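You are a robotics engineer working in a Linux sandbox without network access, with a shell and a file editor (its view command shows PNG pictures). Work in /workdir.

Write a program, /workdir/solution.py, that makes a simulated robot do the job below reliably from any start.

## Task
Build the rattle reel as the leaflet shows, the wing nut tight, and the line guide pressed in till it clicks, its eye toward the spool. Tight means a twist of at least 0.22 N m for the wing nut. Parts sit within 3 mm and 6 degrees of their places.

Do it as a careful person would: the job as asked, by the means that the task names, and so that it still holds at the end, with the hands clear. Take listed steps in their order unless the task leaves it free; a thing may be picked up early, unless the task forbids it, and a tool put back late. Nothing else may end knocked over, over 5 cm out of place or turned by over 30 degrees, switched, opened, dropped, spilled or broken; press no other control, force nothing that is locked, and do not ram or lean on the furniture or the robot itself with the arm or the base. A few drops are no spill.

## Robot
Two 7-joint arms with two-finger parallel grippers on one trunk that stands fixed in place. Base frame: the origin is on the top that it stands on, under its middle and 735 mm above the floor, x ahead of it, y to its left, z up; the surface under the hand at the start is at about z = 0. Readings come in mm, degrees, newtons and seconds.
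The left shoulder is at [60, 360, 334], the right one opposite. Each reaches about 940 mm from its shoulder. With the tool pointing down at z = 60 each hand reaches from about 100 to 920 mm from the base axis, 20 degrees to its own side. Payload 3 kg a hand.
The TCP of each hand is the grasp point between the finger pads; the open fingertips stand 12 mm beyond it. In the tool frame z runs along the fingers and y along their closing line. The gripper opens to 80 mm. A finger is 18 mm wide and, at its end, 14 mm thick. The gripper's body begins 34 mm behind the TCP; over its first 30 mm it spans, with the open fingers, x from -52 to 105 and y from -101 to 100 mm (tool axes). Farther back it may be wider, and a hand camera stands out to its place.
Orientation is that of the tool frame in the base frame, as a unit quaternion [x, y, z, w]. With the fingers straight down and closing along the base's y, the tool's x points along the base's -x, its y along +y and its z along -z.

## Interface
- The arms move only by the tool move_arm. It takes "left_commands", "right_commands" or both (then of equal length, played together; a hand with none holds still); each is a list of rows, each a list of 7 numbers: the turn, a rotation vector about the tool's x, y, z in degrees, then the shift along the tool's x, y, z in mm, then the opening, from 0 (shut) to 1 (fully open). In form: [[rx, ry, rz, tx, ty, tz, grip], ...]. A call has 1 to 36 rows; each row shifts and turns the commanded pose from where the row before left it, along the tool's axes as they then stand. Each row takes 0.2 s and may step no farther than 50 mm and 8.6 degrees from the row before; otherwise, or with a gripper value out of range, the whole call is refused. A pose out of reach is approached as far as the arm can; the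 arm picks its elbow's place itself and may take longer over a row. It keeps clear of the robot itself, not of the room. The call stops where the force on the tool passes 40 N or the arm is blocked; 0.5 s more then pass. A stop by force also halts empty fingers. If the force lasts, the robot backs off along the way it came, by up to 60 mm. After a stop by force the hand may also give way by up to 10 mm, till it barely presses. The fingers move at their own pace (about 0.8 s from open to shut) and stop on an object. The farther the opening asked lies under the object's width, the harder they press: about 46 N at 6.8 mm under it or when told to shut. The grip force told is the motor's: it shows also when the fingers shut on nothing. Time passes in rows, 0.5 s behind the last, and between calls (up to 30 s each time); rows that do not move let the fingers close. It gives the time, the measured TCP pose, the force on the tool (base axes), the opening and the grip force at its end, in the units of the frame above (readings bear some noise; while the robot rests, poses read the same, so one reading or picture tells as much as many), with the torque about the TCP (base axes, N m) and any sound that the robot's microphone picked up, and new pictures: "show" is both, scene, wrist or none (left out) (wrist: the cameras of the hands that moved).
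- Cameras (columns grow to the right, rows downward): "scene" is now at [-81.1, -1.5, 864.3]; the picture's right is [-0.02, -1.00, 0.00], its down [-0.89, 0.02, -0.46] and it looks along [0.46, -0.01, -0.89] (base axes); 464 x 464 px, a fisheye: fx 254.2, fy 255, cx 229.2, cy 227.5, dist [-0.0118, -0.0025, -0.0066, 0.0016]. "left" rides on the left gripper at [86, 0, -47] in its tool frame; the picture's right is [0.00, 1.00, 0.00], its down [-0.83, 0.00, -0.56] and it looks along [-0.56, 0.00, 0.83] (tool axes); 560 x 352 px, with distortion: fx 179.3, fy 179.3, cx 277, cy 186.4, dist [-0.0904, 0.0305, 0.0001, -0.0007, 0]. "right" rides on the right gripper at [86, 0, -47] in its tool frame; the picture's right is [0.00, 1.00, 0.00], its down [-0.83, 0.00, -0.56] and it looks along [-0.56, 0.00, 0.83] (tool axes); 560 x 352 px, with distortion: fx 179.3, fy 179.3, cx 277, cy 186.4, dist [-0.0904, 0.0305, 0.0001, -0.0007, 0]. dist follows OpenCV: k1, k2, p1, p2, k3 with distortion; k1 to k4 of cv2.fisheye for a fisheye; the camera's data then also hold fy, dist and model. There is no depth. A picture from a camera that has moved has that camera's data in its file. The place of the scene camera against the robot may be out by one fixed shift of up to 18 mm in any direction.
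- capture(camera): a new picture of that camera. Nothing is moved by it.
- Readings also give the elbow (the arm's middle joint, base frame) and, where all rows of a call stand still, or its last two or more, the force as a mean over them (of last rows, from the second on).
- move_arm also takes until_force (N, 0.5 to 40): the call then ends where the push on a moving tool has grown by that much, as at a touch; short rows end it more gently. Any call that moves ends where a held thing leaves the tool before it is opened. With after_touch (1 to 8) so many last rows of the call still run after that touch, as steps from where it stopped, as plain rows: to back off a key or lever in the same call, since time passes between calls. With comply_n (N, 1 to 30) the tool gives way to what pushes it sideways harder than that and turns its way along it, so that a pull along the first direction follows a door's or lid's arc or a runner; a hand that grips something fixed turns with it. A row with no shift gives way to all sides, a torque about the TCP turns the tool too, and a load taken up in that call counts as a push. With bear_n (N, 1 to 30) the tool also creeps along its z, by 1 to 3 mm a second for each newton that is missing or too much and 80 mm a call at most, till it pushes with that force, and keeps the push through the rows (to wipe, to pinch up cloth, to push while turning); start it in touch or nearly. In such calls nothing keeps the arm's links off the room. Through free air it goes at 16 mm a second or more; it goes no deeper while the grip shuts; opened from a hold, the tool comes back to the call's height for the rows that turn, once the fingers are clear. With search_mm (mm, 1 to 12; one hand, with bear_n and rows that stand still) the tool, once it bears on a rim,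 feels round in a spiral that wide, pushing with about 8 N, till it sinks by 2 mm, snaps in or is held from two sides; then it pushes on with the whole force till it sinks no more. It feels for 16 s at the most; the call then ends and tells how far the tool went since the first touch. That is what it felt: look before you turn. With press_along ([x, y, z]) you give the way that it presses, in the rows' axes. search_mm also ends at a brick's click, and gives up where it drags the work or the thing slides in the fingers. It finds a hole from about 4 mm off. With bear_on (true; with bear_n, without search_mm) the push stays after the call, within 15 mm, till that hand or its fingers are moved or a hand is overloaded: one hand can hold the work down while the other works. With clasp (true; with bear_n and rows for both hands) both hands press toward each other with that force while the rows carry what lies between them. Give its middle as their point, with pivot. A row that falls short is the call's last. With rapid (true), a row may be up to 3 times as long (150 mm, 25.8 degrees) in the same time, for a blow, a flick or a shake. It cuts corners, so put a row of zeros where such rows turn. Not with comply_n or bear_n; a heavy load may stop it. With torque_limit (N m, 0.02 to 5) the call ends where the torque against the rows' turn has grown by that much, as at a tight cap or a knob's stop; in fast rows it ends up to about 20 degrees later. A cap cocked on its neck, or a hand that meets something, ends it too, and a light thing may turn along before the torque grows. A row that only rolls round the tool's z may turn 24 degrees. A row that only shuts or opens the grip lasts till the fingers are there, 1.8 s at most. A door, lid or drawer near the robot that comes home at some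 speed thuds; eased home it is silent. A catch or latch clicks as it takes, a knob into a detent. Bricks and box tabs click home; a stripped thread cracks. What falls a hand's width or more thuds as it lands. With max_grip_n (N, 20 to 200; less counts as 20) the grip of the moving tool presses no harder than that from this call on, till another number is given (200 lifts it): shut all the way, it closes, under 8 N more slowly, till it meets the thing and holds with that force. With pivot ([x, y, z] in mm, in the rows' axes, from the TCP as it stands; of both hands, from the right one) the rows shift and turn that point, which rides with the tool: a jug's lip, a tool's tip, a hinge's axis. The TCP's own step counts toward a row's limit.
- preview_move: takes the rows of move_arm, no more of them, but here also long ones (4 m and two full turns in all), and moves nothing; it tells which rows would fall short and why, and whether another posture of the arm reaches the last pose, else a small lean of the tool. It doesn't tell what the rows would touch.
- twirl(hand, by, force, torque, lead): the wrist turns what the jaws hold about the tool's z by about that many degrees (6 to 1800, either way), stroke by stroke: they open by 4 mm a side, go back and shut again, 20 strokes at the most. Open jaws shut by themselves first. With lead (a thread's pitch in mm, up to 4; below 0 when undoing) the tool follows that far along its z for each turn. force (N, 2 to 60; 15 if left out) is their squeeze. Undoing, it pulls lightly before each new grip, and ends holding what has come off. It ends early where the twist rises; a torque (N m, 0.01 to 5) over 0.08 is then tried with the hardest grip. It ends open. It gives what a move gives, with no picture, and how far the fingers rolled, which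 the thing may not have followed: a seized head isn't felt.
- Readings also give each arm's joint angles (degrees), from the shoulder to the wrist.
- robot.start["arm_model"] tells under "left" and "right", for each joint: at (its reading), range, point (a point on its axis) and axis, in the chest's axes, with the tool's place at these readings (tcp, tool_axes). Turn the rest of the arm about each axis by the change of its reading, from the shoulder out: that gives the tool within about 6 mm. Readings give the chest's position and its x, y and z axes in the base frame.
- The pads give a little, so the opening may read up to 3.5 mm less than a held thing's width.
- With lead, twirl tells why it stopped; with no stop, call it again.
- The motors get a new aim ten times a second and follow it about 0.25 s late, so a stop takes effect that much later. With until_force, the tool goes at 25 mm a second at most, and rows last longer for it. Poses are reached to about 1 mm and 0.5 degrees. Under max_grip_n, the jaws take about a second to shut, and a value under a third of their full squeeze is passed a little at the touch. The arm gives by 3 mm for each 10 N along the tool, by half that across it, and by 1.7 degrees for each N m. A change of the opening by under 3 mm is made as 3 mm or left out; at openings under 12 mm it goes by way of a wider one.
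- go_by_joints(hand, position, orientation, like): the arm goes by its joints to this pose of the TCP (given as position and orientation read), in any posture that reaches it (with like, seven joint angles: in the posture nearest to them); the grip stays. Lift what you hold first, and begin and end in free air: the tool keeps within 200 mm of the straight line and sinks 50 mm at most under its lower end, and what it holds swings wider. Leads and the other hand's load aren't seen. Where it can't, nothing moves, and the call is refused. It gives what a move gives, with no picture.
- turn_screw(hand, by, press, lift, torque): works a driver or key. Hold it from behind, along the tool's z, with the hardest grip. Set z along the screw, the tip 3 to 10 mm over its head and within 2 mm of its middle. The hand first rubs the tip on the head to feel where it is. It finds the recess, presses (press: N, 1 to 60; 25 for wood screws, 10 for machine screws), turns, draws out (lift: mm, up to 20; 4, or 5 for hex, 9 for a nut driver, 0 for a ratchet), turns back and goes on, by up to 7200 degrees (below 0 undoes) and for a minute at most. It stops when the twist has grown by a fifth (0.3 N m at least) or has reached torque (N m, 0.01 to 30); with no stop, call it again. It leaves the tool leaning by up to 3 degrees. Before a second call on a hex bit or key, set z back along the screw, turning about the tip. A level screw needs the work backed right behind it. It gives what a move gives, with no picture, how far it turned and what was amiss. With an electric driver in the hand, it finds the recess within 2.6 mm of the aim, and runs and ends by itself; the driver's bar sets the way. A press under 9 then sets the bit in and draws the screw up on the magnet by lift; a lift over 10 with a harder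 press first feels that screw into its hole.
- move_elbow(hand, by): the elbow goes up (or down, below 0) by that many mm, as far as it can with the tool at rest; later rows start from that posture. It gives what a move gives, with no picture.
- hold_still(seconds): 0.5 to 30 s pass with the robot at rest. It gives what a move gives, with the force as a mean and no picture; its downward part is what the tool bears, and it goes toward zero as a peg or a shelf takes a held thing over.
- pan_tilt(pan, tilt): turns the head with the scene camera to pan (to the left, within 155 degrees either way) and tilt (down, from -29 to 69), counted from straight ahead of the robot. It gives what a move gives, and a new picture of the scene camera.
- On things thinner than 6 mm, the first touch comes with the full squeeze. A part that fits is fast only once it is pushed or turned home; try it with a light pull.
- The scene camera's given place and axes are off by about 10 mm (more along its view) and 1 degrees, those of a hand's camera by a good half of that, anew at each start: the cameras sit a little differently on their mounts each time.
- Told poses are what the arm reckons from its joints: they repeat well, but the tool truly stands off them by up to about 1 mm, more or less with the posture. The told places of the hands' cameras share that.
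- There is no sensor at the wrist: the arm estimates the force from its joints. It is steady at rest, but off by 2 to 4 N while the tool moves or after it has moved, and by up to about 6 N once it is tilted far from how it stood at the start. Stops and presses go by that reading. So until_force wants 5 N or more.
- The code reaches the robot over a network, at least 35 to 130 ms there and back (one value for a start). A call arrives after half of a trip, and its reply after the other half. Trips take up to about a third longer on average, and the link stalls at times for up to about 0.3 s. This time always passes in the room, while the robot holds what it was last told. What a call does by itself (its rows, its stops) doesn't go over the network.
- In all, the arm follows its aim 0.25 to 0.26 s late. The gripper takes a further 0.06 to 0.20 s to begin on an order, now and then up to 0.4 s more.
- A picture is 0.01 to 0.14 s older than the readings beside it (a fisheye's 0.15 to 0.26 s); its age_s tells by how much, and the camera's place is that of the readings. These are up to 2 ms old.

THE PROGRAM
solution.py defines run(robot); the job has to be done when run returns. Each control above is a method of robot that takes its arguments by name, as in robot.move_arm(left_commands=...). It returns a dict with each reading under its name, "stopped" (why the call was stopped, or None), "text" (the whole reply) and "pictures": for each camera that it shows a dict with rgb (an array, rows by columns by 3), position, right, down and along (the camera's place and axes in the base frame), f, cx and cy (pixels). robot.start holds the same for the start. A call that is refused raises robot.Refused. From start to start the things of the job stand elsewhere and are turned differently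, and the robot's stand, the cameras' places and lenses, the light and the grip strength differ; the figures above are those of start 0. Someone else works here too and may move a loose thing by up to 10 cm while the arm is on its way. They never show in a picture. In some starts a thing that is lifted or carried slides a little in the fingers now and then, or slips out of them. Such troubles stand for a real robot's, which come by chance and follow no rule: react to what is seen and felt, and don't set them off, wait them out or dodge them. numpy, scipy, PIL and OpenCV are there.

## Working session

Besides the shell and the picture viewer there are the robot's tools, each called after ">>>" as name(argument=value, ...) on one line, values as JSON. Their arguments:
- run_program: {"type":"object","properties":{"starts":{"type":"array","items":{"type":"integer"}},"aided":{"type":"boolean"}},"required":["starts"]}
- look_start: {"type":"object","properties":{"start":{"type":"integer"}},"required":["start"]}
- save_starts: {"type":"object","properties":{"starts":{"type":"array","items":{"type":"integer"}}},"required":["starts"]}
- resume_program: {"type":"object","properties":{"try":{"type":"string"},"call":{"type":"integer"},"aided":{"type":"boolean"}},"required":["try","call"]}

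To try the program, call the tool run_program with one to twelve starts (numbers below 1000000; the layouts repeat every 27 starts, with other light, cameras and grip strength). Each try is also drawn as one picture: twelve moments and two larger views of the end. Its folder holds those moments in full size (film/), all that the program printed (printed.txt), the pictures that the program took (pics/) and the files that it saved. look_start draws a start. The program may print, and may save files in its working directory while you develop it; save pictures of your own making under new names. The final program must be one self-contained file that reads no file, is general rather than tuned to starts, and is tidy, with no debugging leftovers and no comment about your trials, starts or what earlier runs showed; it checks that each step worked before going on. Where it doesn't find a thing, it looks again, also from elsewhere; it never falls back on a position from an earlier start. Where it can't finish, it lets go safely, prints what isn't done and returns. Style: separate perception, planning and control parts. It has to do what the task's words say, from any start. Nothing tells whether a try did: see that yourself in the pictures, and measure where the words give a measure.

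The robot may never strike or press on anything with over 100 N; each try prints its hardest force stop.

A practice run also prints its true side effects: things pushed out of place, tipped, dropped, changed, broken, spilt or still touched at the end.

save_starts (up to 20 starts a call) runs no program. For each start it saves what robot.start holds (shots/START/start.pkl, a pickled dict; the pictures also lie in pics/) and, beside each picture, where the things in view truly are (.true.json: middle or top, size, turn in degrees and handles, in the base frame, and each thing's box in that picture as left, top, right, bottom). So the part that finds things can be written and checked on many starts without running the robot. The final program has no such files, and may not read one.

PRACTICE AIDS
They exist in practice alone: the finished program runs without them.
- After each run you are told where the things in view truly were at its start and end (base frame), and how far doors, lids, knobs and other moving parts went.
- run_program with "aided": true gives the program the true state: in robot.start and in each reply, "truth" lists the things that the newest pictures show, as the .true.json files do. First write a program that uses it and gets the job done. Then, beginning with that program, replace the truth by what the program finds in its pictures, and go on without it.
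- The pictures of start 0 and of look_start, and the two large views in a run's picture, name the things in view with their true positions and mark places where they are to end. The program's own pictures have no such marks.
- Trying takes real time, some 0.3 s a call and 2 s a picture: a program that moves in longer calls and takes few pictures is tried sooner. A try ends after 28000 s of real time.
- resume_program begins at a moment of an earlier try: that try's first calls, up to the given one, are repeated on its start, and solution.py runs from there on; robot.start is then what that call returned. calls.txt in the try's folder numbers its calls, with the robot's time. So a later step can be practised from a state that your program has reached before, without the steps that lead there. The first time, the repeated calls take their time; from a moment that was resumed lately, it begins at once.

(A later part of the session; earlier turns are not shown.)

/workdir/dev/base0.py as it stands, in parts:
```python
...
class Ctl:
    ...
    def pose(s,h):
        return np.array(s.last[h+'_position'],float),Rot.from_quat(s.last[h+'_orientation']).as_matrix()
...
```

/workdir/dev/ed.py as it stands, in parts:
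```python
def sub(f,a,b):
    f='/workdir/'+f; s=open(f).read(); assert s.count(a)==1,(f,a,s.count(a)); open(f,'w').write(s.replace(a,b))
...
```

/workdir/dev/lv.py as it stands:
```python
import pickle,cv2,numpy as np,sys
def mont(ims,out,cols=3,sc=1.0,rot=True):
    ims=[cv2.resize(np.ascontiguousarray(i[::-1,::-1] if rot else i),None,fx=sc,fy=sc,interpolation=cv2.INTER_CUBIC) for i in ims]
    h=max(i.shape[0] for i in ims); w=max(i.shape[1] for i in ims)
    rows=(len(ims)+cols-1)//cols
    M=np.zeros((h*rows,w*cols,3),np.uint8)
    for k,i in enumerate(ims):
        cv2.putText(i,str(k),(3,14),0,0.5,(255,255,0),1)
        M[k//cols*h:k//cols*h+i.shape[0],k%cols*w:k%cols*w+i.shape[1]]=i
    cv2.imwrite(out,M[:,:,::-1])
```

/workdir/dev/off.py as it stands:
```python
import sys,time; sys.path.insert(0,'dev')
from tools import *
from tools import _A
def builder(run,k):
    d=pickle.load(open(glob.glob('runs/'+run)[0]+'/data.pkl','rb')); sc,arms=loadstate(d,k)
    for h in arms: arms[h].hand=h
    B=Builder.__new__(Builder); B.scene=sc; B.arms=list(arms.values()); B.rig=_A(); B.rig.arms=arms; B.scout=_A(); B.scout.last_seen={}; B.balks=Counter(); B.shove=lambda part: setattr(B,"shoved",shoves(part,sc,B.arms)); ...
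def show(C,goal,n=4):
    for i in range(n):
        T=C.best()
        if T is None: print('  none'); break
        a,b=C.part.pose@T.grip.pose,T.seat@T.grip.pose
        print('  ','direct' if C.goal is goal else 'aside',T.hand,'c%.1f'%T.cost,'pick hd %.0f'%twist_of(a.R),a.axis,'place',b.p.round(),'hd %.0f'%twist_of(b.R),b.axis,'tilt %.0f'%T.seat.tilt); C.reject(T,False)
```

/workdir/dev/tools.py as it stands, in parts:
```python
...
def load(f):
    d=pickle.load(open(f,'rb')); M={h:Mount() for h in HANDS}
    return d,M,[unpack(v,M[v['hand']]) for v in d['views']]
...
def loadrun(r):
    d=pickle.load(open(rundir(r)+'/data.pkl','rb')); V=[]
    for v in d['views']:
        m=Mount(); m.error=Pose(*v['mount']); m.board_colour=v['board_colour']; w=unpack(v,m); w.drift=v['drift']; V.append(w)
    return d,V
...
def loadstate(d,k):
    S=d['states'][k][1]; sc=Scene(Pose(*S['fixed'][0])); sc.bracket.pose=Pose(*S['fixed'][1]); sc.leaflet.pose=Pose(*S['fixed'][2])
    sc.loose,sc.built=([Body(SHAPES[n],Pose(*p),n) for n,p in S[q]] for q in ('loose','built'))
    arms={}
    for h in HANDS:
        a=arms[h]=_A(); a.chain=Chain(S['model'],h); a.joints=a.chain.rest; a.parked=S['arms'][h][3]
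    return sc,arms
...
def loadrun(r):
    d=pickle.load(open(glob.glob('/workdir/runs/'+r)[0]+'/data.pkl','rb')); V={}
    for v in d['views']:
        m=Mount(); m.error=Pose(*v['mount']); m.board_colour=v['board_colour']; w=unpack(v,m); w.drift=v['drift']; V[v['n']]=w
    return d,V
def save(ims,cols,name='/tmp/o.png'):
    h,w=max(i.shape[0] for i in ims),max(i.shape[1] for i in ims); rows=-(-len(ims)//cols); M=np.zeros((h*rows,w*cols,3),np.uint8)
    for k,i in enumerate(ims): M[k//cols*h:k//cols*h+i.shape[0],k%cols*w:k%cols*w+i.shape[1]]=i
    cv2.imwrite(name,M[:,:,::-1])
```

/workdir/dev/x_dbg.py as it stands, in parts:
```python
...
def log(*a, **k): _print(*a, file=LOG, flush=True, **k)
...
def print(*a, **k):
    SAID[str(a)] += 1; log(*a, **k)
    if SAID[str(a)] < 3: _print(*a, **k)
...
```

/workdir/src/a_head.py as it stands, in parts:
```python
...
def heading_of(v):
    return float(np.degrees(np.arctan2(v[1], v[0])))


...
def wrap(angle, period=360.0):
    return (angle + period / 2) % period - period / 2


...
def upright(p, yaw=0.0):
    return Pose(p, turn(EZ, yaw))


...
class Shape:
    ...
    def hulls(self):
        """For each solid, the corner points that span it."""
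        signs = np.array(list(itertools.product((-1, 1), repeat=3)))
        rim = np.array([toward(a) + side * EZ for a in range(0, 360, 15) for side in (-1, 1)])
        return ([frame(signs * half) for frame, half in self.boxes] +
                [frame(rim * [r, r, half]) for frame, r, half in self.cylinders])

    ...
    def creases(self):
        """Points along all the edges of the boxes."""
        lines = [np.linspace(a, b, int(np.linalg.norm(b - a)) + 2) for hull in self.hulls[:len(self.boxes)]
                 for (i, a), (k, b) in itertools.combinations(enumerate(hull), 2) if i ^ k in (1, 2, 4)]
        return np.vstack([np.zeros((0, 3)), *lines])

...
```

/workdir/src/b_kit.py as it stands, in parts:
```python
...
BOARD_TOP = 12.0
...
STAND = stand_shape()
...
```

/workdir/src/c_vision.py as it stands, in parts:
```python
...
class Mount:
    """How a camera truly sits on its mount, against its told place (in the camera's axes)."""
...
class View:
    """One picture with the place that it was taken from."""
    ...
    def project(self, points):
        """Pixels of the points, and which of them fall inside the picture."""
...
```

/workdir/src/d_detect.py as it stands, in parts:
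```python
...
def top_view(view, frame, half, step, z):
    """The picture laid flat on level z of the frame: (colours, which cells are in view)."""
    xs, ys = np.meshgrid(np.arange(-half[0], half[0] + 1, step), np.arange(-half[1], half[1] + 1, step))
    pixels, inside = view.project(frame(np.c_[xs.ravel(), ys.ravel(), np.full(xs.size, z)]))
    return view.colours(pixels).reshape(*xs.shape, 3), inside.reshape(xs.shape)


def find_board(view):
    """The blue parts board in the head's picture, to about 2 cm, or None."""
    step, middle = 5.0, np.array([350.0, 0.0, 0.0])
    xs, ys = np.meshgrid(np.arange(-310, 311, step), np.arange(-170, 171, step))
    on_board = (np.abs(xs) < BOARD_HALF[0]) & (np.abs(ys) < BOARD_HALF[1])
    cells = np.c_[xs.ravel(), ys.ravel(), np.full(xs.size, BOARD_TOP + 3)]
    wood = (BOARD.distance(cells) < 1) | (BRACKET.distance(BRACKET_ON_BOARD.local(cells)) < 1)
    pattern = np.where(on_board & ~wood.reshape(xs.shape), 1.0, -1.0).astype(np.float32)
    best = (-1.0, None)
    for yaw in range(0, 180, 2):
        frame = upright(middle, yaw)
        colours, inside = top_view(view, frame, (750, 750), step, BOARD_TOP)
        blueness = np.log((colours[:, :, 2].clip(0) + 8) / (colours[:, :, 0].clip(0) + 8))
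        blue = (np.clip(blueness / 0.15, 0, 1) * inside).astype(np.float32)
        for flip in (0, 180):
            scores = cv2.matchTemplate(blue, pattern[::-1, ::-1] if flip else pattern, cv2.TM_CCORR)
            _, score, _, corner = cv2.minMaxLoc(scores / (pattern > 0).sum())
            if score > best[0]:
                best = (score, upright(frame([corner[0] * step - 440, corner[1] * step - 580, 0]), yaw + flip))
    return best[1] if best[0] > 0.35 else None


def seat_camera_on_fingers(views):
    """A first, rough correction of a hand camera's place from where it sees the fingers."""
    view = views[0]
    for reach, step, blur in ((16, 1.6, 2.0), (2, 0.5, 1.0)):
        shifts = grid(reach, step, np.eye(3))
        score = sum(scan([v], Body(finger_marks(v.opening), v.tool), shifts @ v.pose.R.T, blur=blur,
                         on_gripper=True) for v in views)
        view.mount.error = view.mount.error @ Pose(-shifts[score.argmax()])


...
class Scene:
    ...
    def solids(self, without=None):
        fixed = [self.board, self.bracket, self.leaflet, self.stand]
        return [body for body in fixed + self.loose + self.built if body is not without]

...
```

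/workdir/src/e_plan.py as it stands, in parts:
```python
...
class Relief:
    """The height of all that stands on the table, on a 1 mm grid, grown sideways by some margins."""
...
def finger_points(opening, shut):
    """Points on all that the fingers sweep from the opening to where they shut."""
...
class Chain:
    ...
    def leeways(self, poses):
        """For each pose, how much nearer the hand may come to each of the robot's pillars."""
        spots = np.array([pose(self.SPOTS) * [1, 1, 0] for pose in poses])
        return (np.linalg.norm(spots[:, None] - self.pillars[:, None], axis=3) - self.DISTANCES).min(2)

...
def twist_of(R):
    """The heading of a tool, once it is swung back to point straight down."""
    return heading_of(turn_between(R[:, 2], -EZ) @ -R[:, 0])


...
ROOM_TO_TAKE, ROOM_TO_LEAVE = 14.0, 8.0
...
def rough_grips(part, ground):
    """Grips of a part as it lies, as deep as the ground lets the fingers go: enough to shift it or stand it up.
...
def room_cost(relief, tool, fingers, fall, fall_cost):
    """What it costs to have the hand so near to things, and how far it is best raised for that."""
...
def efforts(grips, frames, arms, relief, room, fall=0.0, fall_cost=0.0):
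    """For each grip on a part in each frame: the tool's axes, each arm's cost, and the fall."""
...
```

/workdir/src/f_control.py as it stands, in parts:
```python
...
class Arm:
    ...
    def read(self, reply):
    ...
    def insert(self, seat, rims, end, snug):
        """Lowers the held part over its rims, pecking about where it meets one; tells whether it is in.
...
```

```bash
cd /workdir; cat > dev/t.py <<'E'
import json,glob
for s in range(27):
    seen={}
    for f in glob.glob(f'shots/{s}/pics/*.true.json')+glob.glob(f'shots/{s}/*.true.json'):
        j=json.load(open(f)); j=j if isinstance(j,list) else j.get('things',j)
        for t in j:
            if t['name'] in('spool spacer','reel bell','wing nut','red spool half','cream spool half'):
                c=t.get('centre') or t.get('middle'); seen[(t['name'],tuple(round(x) for x in c))]=t.get('tilt')
    print(s,'; '.join(f"{n.replace('spool ','').replace('reel ','').replace(' half','').replace('wing ','')} {c[0]},{c[1]},{c[2]}"+(f" t{round(v)}" if v and v>3 else '') for (n,c),v in sorted(seen.items())))
E
python3 dev/t.py; head -30 runs/030_start6/log.txt | cut -c1-200; cat dev/tools.py
```

```text
0 cream 238,26,24; red 176,-250,31 t10; bell 469,-466,9; bell 479,-337,21; bell 635,-277,9; nut 497,-428,10
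1 cream 178,69,24; red 293,-30,34; bell 269,-358,9; bell 310,-346,21; bell 535,-192,21; spacer 149,-185,18; nut 399,-471,10
2 cream 181,23,24; red 98,-134,34; bell 278,-351,7 t97; bell 447,-351,21; bell 487,-441,9; spacer 180,-211,18; nut 598,-257,22
3 cream 251,12,24; red 144,-69,34; bell 345,-359,21; bell 393,-189,21; bell 593,-319,7 t97; spacer 327,-105,18; nut 153,-182,22
4 cream 267,-8,24; red 168,-266,29 t8; bell 395,-190,21; bell 523,-182,21; bell 619,-227,9; spacer 146,-94,18; nut 205,-109,22
5 cream 238,26,24; red 144,-69,34; bell 336,-397,9; bell 467,-452,9; bell 554,-369,9; spacer 320,-19,18; nut 245,-256,22
6 cream 238,26,24; red 144,-69,34; bell 171,-267,7 t97; bell 301,-409,9; spacer 339,-129,18; nut 327,-371,22
7 cream 193,-2,24; red 224,-312,30 t9; bell 157,-233,9; bell 345,-447,7 t97; bell 405,-242,21; spacer 449,-107,18; nut 410,-304,22
8 cream 210,36,24; red 84,-117,34; bell 499,-160,21; bell 573,-366,9; bell 651,-296,9; spacer 298,-104,18; nut 215,-301,7 t123
9 cream 240,-7,24; red 125,-203,30 t10; bell 376,-475,9; bell 599,-268,21; bell 609,-371,9; spacer 294,-387,6 t180; nut 250,-364,10
10 cream 194,84,24; red 76,-115,34; bell 332,-368,21; bell 438,-464,9; bell 504,-428,9; spacer 629,-215,6; nut 137,-202,10
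11 cream 173,67,24; red 105,-176,31 t10; bell 296,-47,21; bell 308,-304,21; bell 560,-344,9; spacer 192,-129,18; nut 470,-163,22
12 cream 215,-308,19 t8; red 91,-116,34; bell 320,-341,21; bell 373,-179,21; bell 466,-142,21; spacer 414,-279,18; nut 645,-257,10
13 cream 262,-19,24; red 89,-147,33 t12; bell 361,-318,21; bell 606,-231,9; spacer 374,-274,18; nut 652,-253,10
14 cream 183,16,24; red 139,-115,34; bell 170,-267,9; bell 249,-331,9; bell 295,-118,21; spacer 245,-275,18; nut 414,-311,22
15 cream 238,26,24; red 142,-231,30 t9; bell 202,-307,9; bell 291,-373,9; bell 444,-496,9; spacer 545,-441,6; nut 402,-393,22
16 cream 238,26,24; red 91,-160,31 t11; bell 170,-264,9; bell 388,-406,21; bell 501,-354,21; spacer 197,-92,18; nut 335,-419,10
17 cream 238,26,24; red 115,-99,34; bell 249,-263,21; bell 490,-484,9; spacer 435,-220,18; nut 549,-365,10
18 cream 238,26,24; red 93,-127,34; bell 304,-368,9; bell 365,-331,21; bell 602,-257,21; spacer 269,-63,18; nut 373,-466,10
19 cream 238,26,24; red 127,-104,34; bell 180,-206,21; bell 252,-269,21; bell 385,-462,9; spacer 347,-302,18; nut 295,-409,10
20 cream 238,26,24; red 144,-69,34; bell 491,-407,9; bell 525,-184,21; bell 561,-368,9; spacer 402,-312,18; nut 348,-444,10
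21 cream 238,26,24; red 144,-69,34; bell 162,-261,9; bell 252,-356,7 t97; bell 576,-249,21; spacer 221,-260,18; nut 354,-303,22
22 cream 242,-14,24; red 92,-133,34; bell 408,-469,9; bell 499,-370,21; bell 576,-341,9; spacer 334,-113,18; nut 234,-267,22
23 cream 238,26,24; red 222,-291,31 t11; bell 373,-178,21; bell 454,-187,21; bell 494,-334,21; spacer 386,-335,18; nut 577,-328,13 t20
24 cream 220,46,24; red 130,-124,34; bell 240,-265,21; bell 374,-279,21; bell 393,-464,7 t97; spacer 600,-394,6; nut 484,-464,10
25 cream 238,26,24; red 137,-237,29 t8; bell 351,-327,21; bell 386,-58,21; bell 421,-261,21; nut 607,-260,22
26 cream 238,26,24; red 79,-111,34; bell 358,-314,21; bell 369,-451,9; bell 532,-424,9; nut 212,-307,10
12 place_part cream half call 361 t 576 short 0
  stance 0.98 1 2
  stance 0.80 0 2
  stance 0.86 1 2
  stance 0.88 0 2
  stance 0.95 0 2
  stance 0.97 0 2
 take l c0.1 lean 0 hd -52>-109 fall 0 agr 0.82 moved [0.4 0.  0.1] w 25.0/26
 held 0.76 end 0.0 d [-0.2 -0.2 -0.8] [-0.1  0.1 -0.1] off [-0.5  0.5 -0.5] yaw 78.2
 seen True 0.77 n432 [-0.1  0.2  0.3] true (array([ 0.9, -0.2,  0.1]), -101.0, 0)
13 place_part washer call 385 t 617 short 0
 take l c0.5 lean 0 hd -120>-90 fall 3 agr 0.81 moved [-0.1  0.4  0. ] w 23.8/26
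 held 0.69 end 4.8 d [-0.3 -0.2 -0.6] [0.  1.3 0. ] off [-0.7  0.5 -0.5] 
 seen True 0.79 n102 [ 0.2 -0.2 -0.3] true (array([ 1.2, -0.5, -0.1]), -16.0, 0)
14 place_part wing nut call 403 t 638 short 0
 take l c0.4 lean 2 hd -24>-75 fall 0 agr 0.69 moved [-1.4  0.1 -0. ] w 17.0/18
 held 0.64 end 1.5 d [-0.2 -0.   0.4] [-0.1  3.2 -1.1] off [-0.8  0.6 -0.4] 
  touch holding [-0.5 -0.3  5.7] F [-0.6  0.   0.7]
 seen True 0.73 n227 [-0.2  0.1  0.1] true (array([ 0.2, -0.5, -0.6]), 105.0, 0)
15 tighten  call 423 t 663 short 0
  stroke False 133 [ 303.9 -215.2  137.9] [-1.3  2.2  3.4] 0.16 16.8 [  59.5 -110.2]
  stroke False 174 [ 303.6 -214.6  136.9] [-0.2 -2.4  0.5] 0.09 17.0 [  56.9 -105.1]
  stroke False 179 [ 303.7 -214.3  136.7] [0.3 0.2 0.1] 0.0 16.8 [  57.4 -104.2]
  stroke False 179 [ 304.  -214.3  136.2] [-1.2 -0.6 -0.2] 0.1 16.8 [  56.8 -103.3]
  stroke False 180 [ 303.8 -214.1  135.4] [-0.6 -0.3 -1.5] 0.15 17.0 [  56.5 -103.3]
  stroke False 180 [ 303.3 -214.4  135.3] [-0.8 -1.7 -0.4] 0.04 16.8 [  56.6 -103.9]
  stroke False 180 [ 303.5 -214.6  134.6] [-1.   1.3 -0.5] -0.06 16.8 [  56.5 -104.7]
  stroke False 179 [ 303.6 -214.6  133.7] [-2.  -0.9  0.3] 0.01 16.8 [  56.6 -103.5]
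  stroke False 180 [ 303.9 -214.8  133.4] [-2.8 -2.2 -1.5] 0.07 16.8 [  57.1 -103.8]
  stroke False 180 [ 303.9 -214.4  132.2] [-0.8 -1.5 -1.8] -0.07 16.8 [  56.5 -103.7]
import pickle,sys,glob,os
from lv import mont
exec(''.join(open(f).read() for f in sorted(glob.glob('/workdir/src/*.py'))))
np.set_printoptions(precision=2,suppress=True,linewidth=160)
def overlay(view,bodies,others=(),sc=4,pad=12,box=None,grip=False,draw=True):
    E=[visible_edges(view,b,[*bodies,*others],grip)[1] for b in bodies]; A=np.vstack(E)
    if box is None:
        if not len(A): return np.zeros((20,20,3),np.uint8)
        lo=np.maximum(A.min(0)-pad,0).astype(int); hi=np.minimum(A.max(0)+pad,view.rgb.shape[1::-1]).astype(int)
    else: lo,hi=np.array(box[:2]),np.array(box[2:])
    if sc>20: sc=sc/max(hi-lo)
    im=cv2.resize(view.rgb[lo[1]:hi[1],lo[0]:hi[0]],None,fx=sc,fy=sc,interpolation=cv2.INTER_CUBIC)
    if draw:
      for e,col in zip(E,itertools.cycle([(0,255,0),(0,255,255),(255,0,255)])):
        for q in (e-lo+0.5)*sc-0.5: cv2.circle(im,(int(q[0]*16),int(q[1]*16)),10,col,-1,cv2.LINE_AA,4)
    return im
def old_views():
    M={h:Mount() for h in HANDS}
    for h,d in [('left',[2.69,-2.22,-3.37]),('right',[3.66,2.7,-1])]:
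        M[h].error=Pose(np.array(d)@CAMERA_IN_TOOL.R,Rotation.from_rotvec([-.5,.28,-.28],degrees=True).as_matrix())
    out=[]
    for f in ['005','006']:
        out.append([View(v['pic'],M[v['h']],Pose(*v['pose']),v['w']) for v in pickle.load(open(f'/workdir/runs/{f}_start0/views.pkl','rb'))])
    return M,out[0],out[1]
def measure(views,make,dims,pose,sig,reaches=(5,4,3,2,2,1.5,1.5),others=(),dsig=2.0,drift=0.3,fixed=()):
    """joint fit of dimensions and pose"""
    keys=[k for k in dims if k not in fixed]; dims=dict(dims); body=Body(make(**dims),pose); n=len(keys)
    S=np.r_[np.full(n,dsig),np.array(sig)*[1,1,1,.01745,.01745,.01745],np.full(3*len(views),drift)]; tot=np.zeros(len(S))
    for reach in reaches:
        JJ=[];MM=[];WW=[]
        for v,view in enumerate(views):
            eye=body.pose.local(view.eye); P0=body.pose(body.shape.edges(eye)[0])
            pts,px,nr,dk=visible_edges(view,body,others)
            if not len(pts): continue
            idx=np.array([np.abs(P0-p).sum(1).argmin() for p in pts])
            m,w=match_edges(view,px,nr,dk,reach)
            g=np.stack([((view.project(pts+0.05*e)[0]-px)*nr).sum(1)/0.05 for e in np.eye(3)],1)
            J=np.zeros((len(pts),len(S)))
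            for i,k in enumerate(keys):
                for h in (1e-5,-1e-5):
                    P1=body.pose(make(**{**dims,k:dims[k]+h}).edges(eye)[0])
                    if len(P1)==len(P0): J[:,i]=((P1-P0)[idx]*g).sum(1)/h; break
            J[:,n:n+6]=np.c_[g,np.cross(pts-body.pose.p,g)]; J[:,n+6+3*v:n+9+3*v]=-g
            JJ.append(J*S);MM.append(m);WW.append(w)
        J,m,w0=np.vstack(JJ),np.concatenate(MM),np.concatenate(WW); st=np.zeros(len(S))
        for sc in (.7*reach,.5*reach,.35*reach,.3*reach):
            w=w0/(1+((m-J@st)/sc)**2)**2/.49; H=J.T@(J*w[:,None])+np.eye(len(S)); st=np.linalg.solve(H,J.T@(w*m)-tot)
        tot+=st; d=st*S
        for i,k in enumerate(keys): dims[k]+=d[i]
        body=Body(make(**dims),body.pose.turned(Rotation.from_rotvec(d[n+3:n+6]).as_matrix()).shifted(d[n:n+3]))
        for v,view in enumerate(views): view.drift=view.drift+d[n+6+3*v:n+9+3*v]
    sd=np.sqrt(np.diag(np.linalg.inv(H)))*S
    print(' '.join('%s=%.2f(%.2f)'%(k,dims[k],sd[i]) for i,k in enumerate(keys)),'| p',body.pose.p,'yaw %.2f tilt %.2f'%(body.pose.yaw,body.pose.tilt),'share %.2f'%np.mean(w0*(np.abs(m-J@st)<.7)))
    return body
NAMES = {"spool spacer": "spacer", "spool bushing": "bushing", "red spool half": "red half", "cream spool half": "cream half", "reel bell": "bell", "spool rung": "rung", "drag washer": "washer", "wing nut": "wing nut", "line guide": "guide"}
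def unpack(v,mount):
    tool=Pose(*v['tool']); cam=tool@CAMERA_IN_TOOL
    pic=dict(rgb=cv2.imdecode(v['jpg'],1),f=v['focal'][0],fy=v['focal'][1],cx=v['centre'][0],cy=v['centre'][1],dist=v['dist'],position=cam.p,right=cam.R[:,0],down=cam.R[:,1],along=cam.R[:,2])
    w=View(pic,mount,tool,v['opening']); w.meta=v; return w
def load(f):
    d=pickle.load(open(f,'rb')); M={h:Mount() for h in HANDS}
    return d,M,[unpack(v,M[v['hand']]) for v in d['views']]
def show_mount(m): return 't',(CAMERA_IN_TOOL.R@m.error.p).round(2),'r',Rotation.from_matrix(m.error.R).as_rotvec(degrees=True).round(2)
def cal(s):
    d,M,V=load(f'/workdir/runs/010_start{s}/data.pkl'); c=pickle.load(open('/workdir/dev/cal.pkl','rb'))[s]
    for h in HANDS: M[h].error=Pose(*c[0][h])
    for v,dr in zip(V,c[1]): v.drift=dr
    sc=Scene(Pose(*c[2])); sc.bracket.pose=Pose(*c[3]); return d,sc,V
STARTS=[0,2,3,7,8,9,12,21,23,24]
def crop(v,c,r,size=260):
    px=v.project(np.array([c],float))[0][0]; rr=r*179/np.linalg.norm(v.eye-c)*1.1
    m=np.array([[size/2/rr,0,size/2-px[0]*size/2/rr],[0,size/2/rr,size/2-px[1]*size/2/rr]])
    return cv2.warpAffine(v.rgb,m,(size,size),flags=cv2.INTER_CUBIC),m
def cropover(v,body,r,size=260,others=(),c=None):
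    im,m=crop(v,body.pose([0,0,body.shape.skin(50)[:,2].max()/2]) if c is None else c,r,size)
    for q in visible_edges(v,body,others)[1]@m[:,:2].T+m[:,2]: cv2.circle(im,(int(q[0]*16),int(q[1]*16)),12,(0,255,0),-1,cv2.LINE_AA,4)
    return im
def true_bodies(d):
    out=[]
    for t in d['truth']:
        if t['name'] in NAMES:
            n=NAMES[t['name']]; b=Body(SHAPES[n],upright([*t['centre'][:2],t['centre'][2]-t['size'][2]/2],t['yaw']),n); b.t=t
            if t['tilt']<3: b.pose.p[2]=t['foot_top_z'][0]
            out.append(b)
    return out
def rundir(r): return glob.glob('/workdir/runs/%03d_start*'%int(r))[0]
def loadrun(r):
    d=pickle.load(open(rundir(r)+'/data.pkl','rb')); V=[]
    for v in d['views']:
        m=Mount(); m.error=Pose(*v['mount']); m.board_colour=v['board_colour']; w=unpack(v,m); w.drift=v['drift']; V.append(w)
    return d,V
class _A: pass
def loadstate(d,k):
    S=d['states'][k][1]; sc=Scene(Pose(*S['fixed'][0])); sc.bracket.pose=Pose(*S['fixed'][1]); sc.leaflet.pose=Pose(*S['fixed'][2])
    sc.loose,sc.built=([Body(SHAPES[n],Pose(*p),n) for n,p in S[q]] for q in ('loose','built'))
    arms={}
    for h in HANDS:
        a=arms[h]=_A(); a.chain=Chain(S['model'],h); a.joints=a.chain.rest; a.parked=S['arms'][h][3]
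    return sc,arms
def heldbody(v):
    n,p,R=v.meta['held']; return Body(SHAPES[n],v.tool.shifted(v.drift)@Pose(p,R),n)
def loadrun(r):
    d=pickle.load(open(glob.glob('/workdir/runs/'+r)[0]+'/data.pkl','rb')); V={}
    for v in d['views']:
        m=Mount(); m.error=Pose(*v['mount']); m.board_colour=v['board_colour']; w=unpack(v,m); w.drift=v['drift']; V[v['n']]=w
    return d,V
def save(ims,cols,name='/tmp/o.png'):
    h,w=max(i.shape[0] for i in ims),max(i.shape[1] for i in ims); rows=-(-len(ims)//cols); M=np.zeros((h*rows,w*cols,3),np.uint8)
    for k,i in enumerate(ims): M[k//cols*h:k//cols*h+i.shape[0],k%cols*w:k%cols*w+i.shape[1]]=i
    cv2.imwrite(name,M[:,:,::-1])
```

```bash
cd /workdir; for r in 018 022 027 028; do echo == $r; grep -i -B1 -A1 -E 'aside' runs/${r}_start6/log.txt runs/${r}_start6/printed.txt 2>/dev/null| cut -d: -f2- | head -8 | cut -c1-220; done; cat dev/pv.py; python3 dev/pv.py 058_start249 | head -12 | cut -c1-420
```

```text
== 018
runs/018_start6/log.txt-2 red half call 61 t 122 short 0
 take ASIDE tilt 97>97 l c14.6 lean -42 hd 43>-15 fall 0 agr 0.78 moved [2.1 0.2 0. ] w 17.8/21
runs/018_start6/log.txt- search bell 1 [(array([283., -61.,  19.]), 97)]
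runs/018_start6/log.txt- search bell 1 []
 take ASIDE tilt 97>26 l c5.4 lean 15 hd -162>-30 fall 1 agr 0.52 moved [-1.6 -0.9 -0. ] w 13.4/14
runs/018_start6/log.txt- search bell 1 [(array([247., -77.,  21.]), 0)]
 take ASIDE tilt 4>0 l c2.6 lean 0 hd -133>-45 fall 0 agr 0.64 moved [ 0.4 -0.3 -0. ] w 15.8/18
runs/018_start6/log.txt-  touch holding [-0.1 -0.1  1.3] F [ 0.2 -1.3  0.5]
== 022
== 027
== 028
import sys,re,collections; sys.path.insert(0,'dev')
from tools import *
def previews(d):
    for h,p,q,j,rows,text in d['previews']:
        P=Pose(p,Rotation.from_quat(q).as_matrix()); poses=[]
        for r in rows:
            P=P@Pose(r[3:6],Rotation.from_rotvec(r[:3],degrees=True).as_matrix()); poses.append(P)
        m=re.search(r'\(row (\d+): ([^;]*); short by ([\d.]+) mm and ([\d.]+)',text)
        yield h,np.array(p),np.array(j),poses,m,text
if __name__=='__main__':
    d=pickle.load(open(glob.glob('runs/'+sys.argv[1])[0]+'/data.pkl','rb')); sc,arms=loadstate(d,0); seen=set(); last=None
    for h,p,j,poses,m,text in previews(d):
        if not m: continue
        k=int(m[1])-1; key=(h,tuple((poses[k].p/40).round()),round(twist_of(poses[k].R)/60))
        if key in seen: continue
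        seen.add(key)
        if last is None or np.abs(last-j).max()>1: print('from',h,p,j.round())
        last=j; J,s=arms[h].chain.postures([poses[k]])
        print(' ',k+1,len(poses),m[2][:34],m[3],m[4],poses[k].p.round(),'hd %.0f'%twist_of(poses[k].R),poses[k].axis,J[0].round().astype(int),s.round(1))
from left [283.9 -59.9  95.6] [ 76.  35. -16. 106.   9.  83.  -6.]
  9 11 the arm would meet the robot's bod 18.0 0.0 [ 170. -269.   82.] hd -109 [-0.06 -0.16 -0.98] [ 80  34   0 113  12  25 -39] [inf]
  9 11 the arm would meet the robot's bod 11.0 2.0 [ 169. -268.   82.] hd -155 [-0.16 -0.07 -0.98] [ 79  35   0 109  17  35 -90] [inf]
```

```bash
cd /workdir; cat > dev/t.py <<'E'
from off import *
B=builder('058_start249','c106'); sc=B.scene
part=[b for b in sc.loose if b.name=='bell' and b.pose.tilt>45][0]
print(part.middle, part.pose.axis, heading_of(part.pose.axis), sc.leaflet.pose.p)
grips=rough_grips(part,0.0); print(len(grips))
relief=Relief(sc.solids(part))
ax,picks,_=efforts(grips,[part.pose],B.arms,relief,ROOM_TO_TAKE)
best={}
for k,g in enumerate(grips):
    t=part.pose@g.pose; key=(round(twist_of(t.R)),round(np.degrees(np.arcsin(-t.R[2,0]))))
    rc=room_cost(relief,t,finger_points(g.width+14,g.width),0,0)[0]
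    lw=B.arms[0].chain.leeways([t]).min()
    r=(lw>-4,np.isfinite(rc),-(picks[:,k,0].min()+g.cost),lw,rc,g.cost,picks[:,k,0])
    if key not in best or r[:3]>best[key][:3]: best[key]=r
for key in sorted(best):
    r=best[key]
    if r[0]: print(key,'lw %.0f room %.1f grip %.1f'%r[3:6],r[6])
E
python3 -c "import sys,os;sys.path.insert(0,'dev');exec(open('dev/t.py').read())"
```

```text
[ 170.98 -268.06    7.45] [-0.06  0.99 -0.12] 93.53406161877182 [439.55 -38.76   0.  ]
890
(-176, 10) lw -4 room 0.3 grip 6.3 [inf inf]
(-176, 20) lw 4 room inf grip 7.3 [inf inf]
(-176, 25) lw 10 room inf grip 9.7 [inf inf]
(-176, 31) lw 13 room inf grip 7.0 [inf inf]
(-176, 43) lw 24 room inf grip 9.4 [inf inf]
(-154, 10) lw -3 room 0.3 grip 8.6 [4.55  inf]
(-154, 20) lw 8 room inf grip 11.7 [inf inf]
(-154, 25) lw 13 room inf grip 14.1 [inf inf]
(-154, 31) lw 16 room inf grip 11.4 [inf inf]
(-154, 43) lw 28 room inf grip 13.8 [inf inf]
(-108, 10) lw -4 room 0.0 grip 7.2 [4.44  inf]
(-108, 20) lw 6 room inf grip 10.3 [inf inf]
(-108, 25) lw 11 room inf grip 12.7 [inf inf]
(-108, 31) lw 14 room inf grip 10.0 [inf inf]
(-108, 43) lw 23 room inf grip 9.3 [inf inf]
(-86, 43) lw 3 room inf grip 8.1 [inf inf]
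(4, -43) lw 7 room inf grip 9.4 [inf inf]
(26, -43) lw 4 room inf grip 13.8 [inf inf]
(72, -43) lw 4 room inf grip 9.3 [inf inf]
(94, -43) lw 3 room inf grip 8.1 [inf inf]
```

```bash
cd /workdir; cat > dev/t.py <<'E'
from off import *
d,V=loadrun('058_start242'); sc,arms=loadstate(d,'c58')
print(sorted(V)); sp=[b for b in loadstate(d,0)[0].loose if b.name=='spacer'][0]; print(sp.middle,sp.pose.axis)
ims=[]
for n in sorted(V)[7:11]:
    v=V[n]; im=v.rgb.copy(); print(n,v.eye)
    pts=np.vstack([STAND.creases[:0]]+[np.linspace(a,b,15) for hull in STAND.hulls[:1] for (i,a),(k,b) in itertools.combinations(enumerate(hull),2) if i^k in (1,2,4)])
    px,ok=v.project(pts)
    for q in px[ok]: cv2.circle(im,(int(q[0]),int(q[1])),1,(0,255,0),-1)
    ims.append(im)
save(ims,2)
E
python3 -c "import sys,os;sys.path.insert(0,'dev');exec(open('dev/t.py').read())"
```

```text
[9, 13, 17, 25, 29, 33, 37, 41, 50, 58, 62, 66, 75, 79, 83, 87, 91, 95, 99, 103, 107, 111, 115, 119, 123, 127, 131, 135, 139, 143, 147, 151, 155, 159, 163, 167, 171, 175, 179, 183, 187, 191, 195, 199, 203, 207, 211, 215, 219, 223, 227, 231]
[91.23 18.53 11.83] [-0.67  0.74  0.  ]
41 [ 48.64  40.71 271.13]
50 [ 71.31 -18.64 272.73]
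58 [170.41 -24.54 215.1 ]
62 [171.98 -24.7  213.92]
```

View /tmp/o.png

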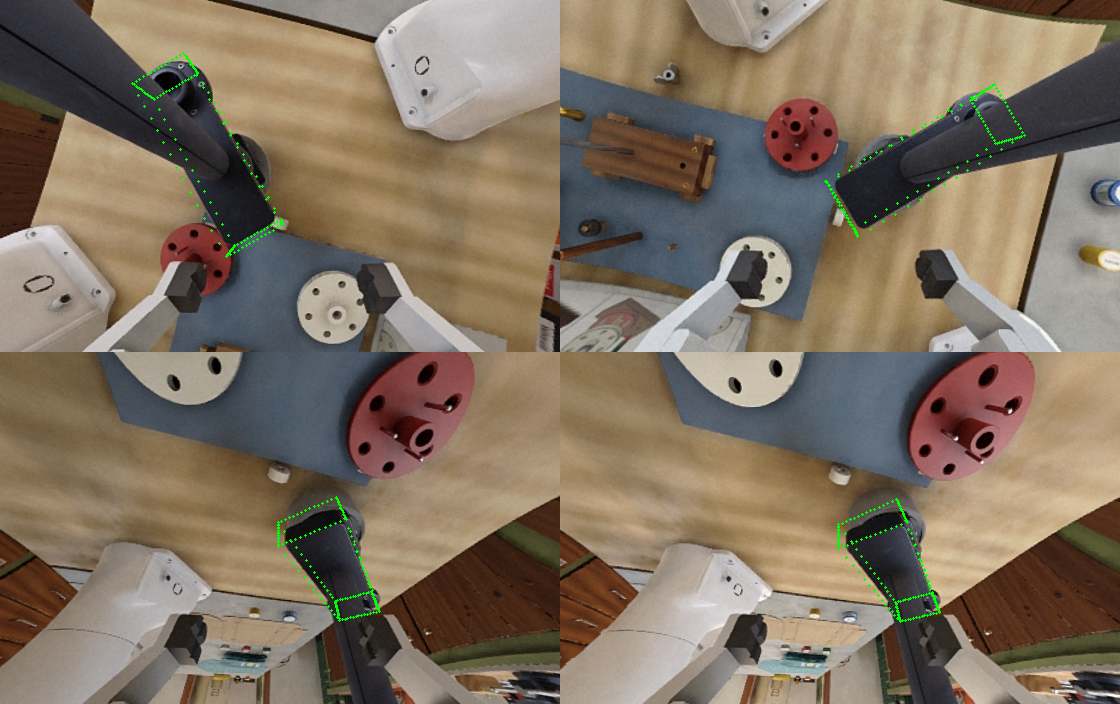

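```bash
cd /workdir; python3 dev/pv.py 058_start238 | head -8 | cut -c1-300; cat > dev/t.py <<'E'
from off import *
import json
from PIL import Image
def view_of(f):
    j=json.load(open(f[:-4]+'.json')); j['rgb']=np.array(Image.open(f).convert('RGB')); 
    if 'f' not in j: j['f']=j['fx']
    return View(j,Mount())
fs=sorted(set(glob.glob('shots/*/pics/000_scene.png')+glob.glob('runs/05[2-8]*/pics/000_scene.png')))
F=upright([320,-168,0],-45); out=[]; seen=set()
for f in fs:
    s=f.split('/')[1].split('start')[-1]
    if s in seen: continue
    seen.add(s); v=view_of(f)
    c,ins=top_view(v,F,(250,110),5,12); b=np.log((c[:,:,2].clip(0)+8)/(c[:,:,0].clip(0)+8))
    c2,ins2=top_view(v,upright([350,0,0]),(750,750),5,12); b2=np.log((c2[:,:,2].clip(0)+8)/(c2[:,:,0].clip(0)+8))
    out.append((round(float(np.percentile(b[ins],60)),2),s,round(float(np.percentile(b2[ins2],90)),2),round(float(np.percentile(b2[ins2],50)),2)))
out.sort(); print(out[:8],out[-4:])
E
python3 -c "import sys,os;sys.path.insert(0,'dev');exec(open('dev/t.py').read())"
```

```text
from left [ 303.1 -215.7  202.1] [ 84.  22. -18. 109.   9.  50.  46.]
  10 11 the arm would meet the robot's bod 39.0 0.0 [ 234. -267.   30.] hd 33 [-0.14 -0.09 -0.99] [ 74  43   0 104  18  32  91] [inf]
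from left [ 192.5 -230.7  130.1] [ 64.  28.  22. 118. 103.  -5.  66.]
  9 13 the arm would meet the robot's bod 5.0 4.0 [ 104. -132.  102.] hd -13 [ 0.   -0.08 -1.  ] [ 85  14   0 142   1  20  71] [0.1]
  10 13 the arm would meet the robot's bod 6.0 1.0 [  89. -130.   97.] hd -28 [ 0.  0. -1.] [ 87  16   0 139   0  25  59] [0.]
[(0.05, '250', -0.18, -0.33), (0.11, '237', -0.12, -0.26), (0.12, '244', -0.12, -0.33), (0.12, '6', -0.08, -0.28), (0.14, '22', -0.1, -0.24), (0.15, '239', -0.06, -0.2), (0.15, '24', -0.06, -0.2), (0.16, '14', -0.06, -0.18)] [(0.35, '1', 0.08, -0.11), (0.35, '216', 0.08, -0.1), (0.36, '241', 0.11, -0.05), (0.39, '222', 0.14, -0.04)]
```

```bash
cd /workdir; cat dev/ed.py; cat > /tmp/e.py <<'E'
import sys; sys.path.insert(0,'dev')
from ed import *
sub(D,'''    best = (-1.0, None)
    for yaw in range(0, 180, 2):
        frame = upright(middle, yaw)
        colours, inside = top_view(view, frame, (750, 750), step, BOARD_TOP)
        blueness = np.log((colours[:, :, 2].clip(0) + 8) / (colours[:, :, 0].clip(0) + 8))
        blue = (np.clip(blueness / 0.15, 0, 1) * inside).astype(np.float32)
''','''    best = (-1.0, None)
    for yaw in range(0, 180, 2):
        frame = upright(middle, yaw)
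        colours, inside = top_view(view, frame, (750, 750), step, BOARD_TOP)
        blueness = np.log((colours[:, :, 2].clip(0) + 8) / (colours[:, :, 0].clip(0) + 8))
        over_cast = blueness - np.percentile(blueness[inside], 85)
        blue = (np.clip(over_cast / 0.12 - 0.4, 0, 1) * inside).astype(np.float32)
''')
E
python3 /tmp/e.py; cat > dev/t.py <<'E'
from off import *
import json
from PIL import Image
def view_of(f):
    j=json.load(open(f[:-4]+'.json')); j['rgb']=np.array(Image.open(f).convert('RGB')); 
    if 'f' not in j: j['f']=j['fx']
    return View(j,Mount())
import inspect
src=open('src/d_detect.py').read(); src=src[src.index('def find_board'):src.index('def seat_camera')].replace('return best[1] if best[0] > 0.35 else None','return best'); exec(src)
fs=sorted(set(glob.glob('shots/*/pics/000_scene.png')+glob.glob('runs/05[2-8]*/pics/000_scene.png')))+sorted(glob.glob('runs/058_start250/pics/00[1-6]_scene.png'))
out=[]; seen=set()
for f in fs:
    s=f.split('/')[1].split('start')[-1]+'/'+f[-11]
    if s in seen: continue
    seen.add(s); sc,p=find_board(view_of(f)); out.append('%s:%.2f,%.0f,%.0f'%(s,sc,np.linalg.norm(p.p[:2]-[320,-168]),wrap(p.yaw+45)))
print(' '.join(out))
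E
python3 -c "import sys,os;sys.path.insert(0,'dev');exec(open('dev/t.py').read())"
```

```text
def sub(f,a,b):
    f='/workdir/'+f; s=open(f).read(); assert s.count(a)==1,(f,a,s.count(a)); open(f,'w').write(s.replace(a,b))
def between(f,a,b,new):
    f='/workdir/'+f; s=open(f).read(); i=s.index(a); j=s.index(b,i+1); open(f,'w').write(s[:i]+new+s[j:])
K,C,D,P,F,G=['src/%s.py'%n for n in ('b_kit','c_vision','d_detect','e_plan','f_control','g_job')]
217/0:0.73,33,1 218/0:0.70,32,-1 219/0:0.65,20,-1 221/0:0.67,15,-1 222/0:0.67,30,1 223/0:0.74,10,1 226/0:0.78,15,-1 227/0:0.77,5,-1 228/0:0.78,17,-1 229/0:0.73,20,-1 230/0:0.70,10,1 233/0:0.69,41,-1 216/0:0.75,8,-1 220/0:0.74,5,-1 231/0:0.76,7,-1 232/0:0.73,19,-1 234/0:0.72,5,-1 235/0:0.68,14,-1 236/0:0.64,13,-1 240/0:0.69,29,-1 241/0:0.71,15,-1 224/0:0.73,15,-1 237/0:0.66,22,-1 238/0:0.70,17,1 239/0:0.69,37,-1 242/0:0.73,21,1 243/0:0.73,20,-1 244/0:0.70,13,-1 245/0:0.74,17,1 246/0:0.66,28,1 249/0:0.64,32,1 250/0:0.74,17,-1 0/0:0.70,28,-1 1/0:0.71,36,-1 10/0:0.79,23,-1 11/0:0.76,8,-1 12/0:0.77,10,-1 13/0:0.71,19,1 14/0:0.68,6,-1 15/0:0.75,10,-1 16/0:0.73,7,-1 17/0:0.70,14,-1 18/0:0.73,16,-1 19/0:0.66,26,-1 2/0:0.75,28,-1 20/0:0.66,12,-1 21/0:0.67,17,-1 22/0:0.73,5,-1 23/0:0.72,2,-1 24/0:0.67,8,-1 25/0:0.75,19,-1 26/0:0.73,24,-1 3/0:0.68,24,-1 4/0:0.76,13,-1 5/0:0.66,18,-1 6/0:0.64,15,-1 7/0:0.72,14,-1 8/0:0.73,30,-1 9/0:0.73,37,-1 250/1:0.75,10,-1 250/2:0.75,7,-1 250/3:0.75,3,-1 250/4:0.73,20,-1 250/5:0.69,17,-1 250/6:0.75,5,-1
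```

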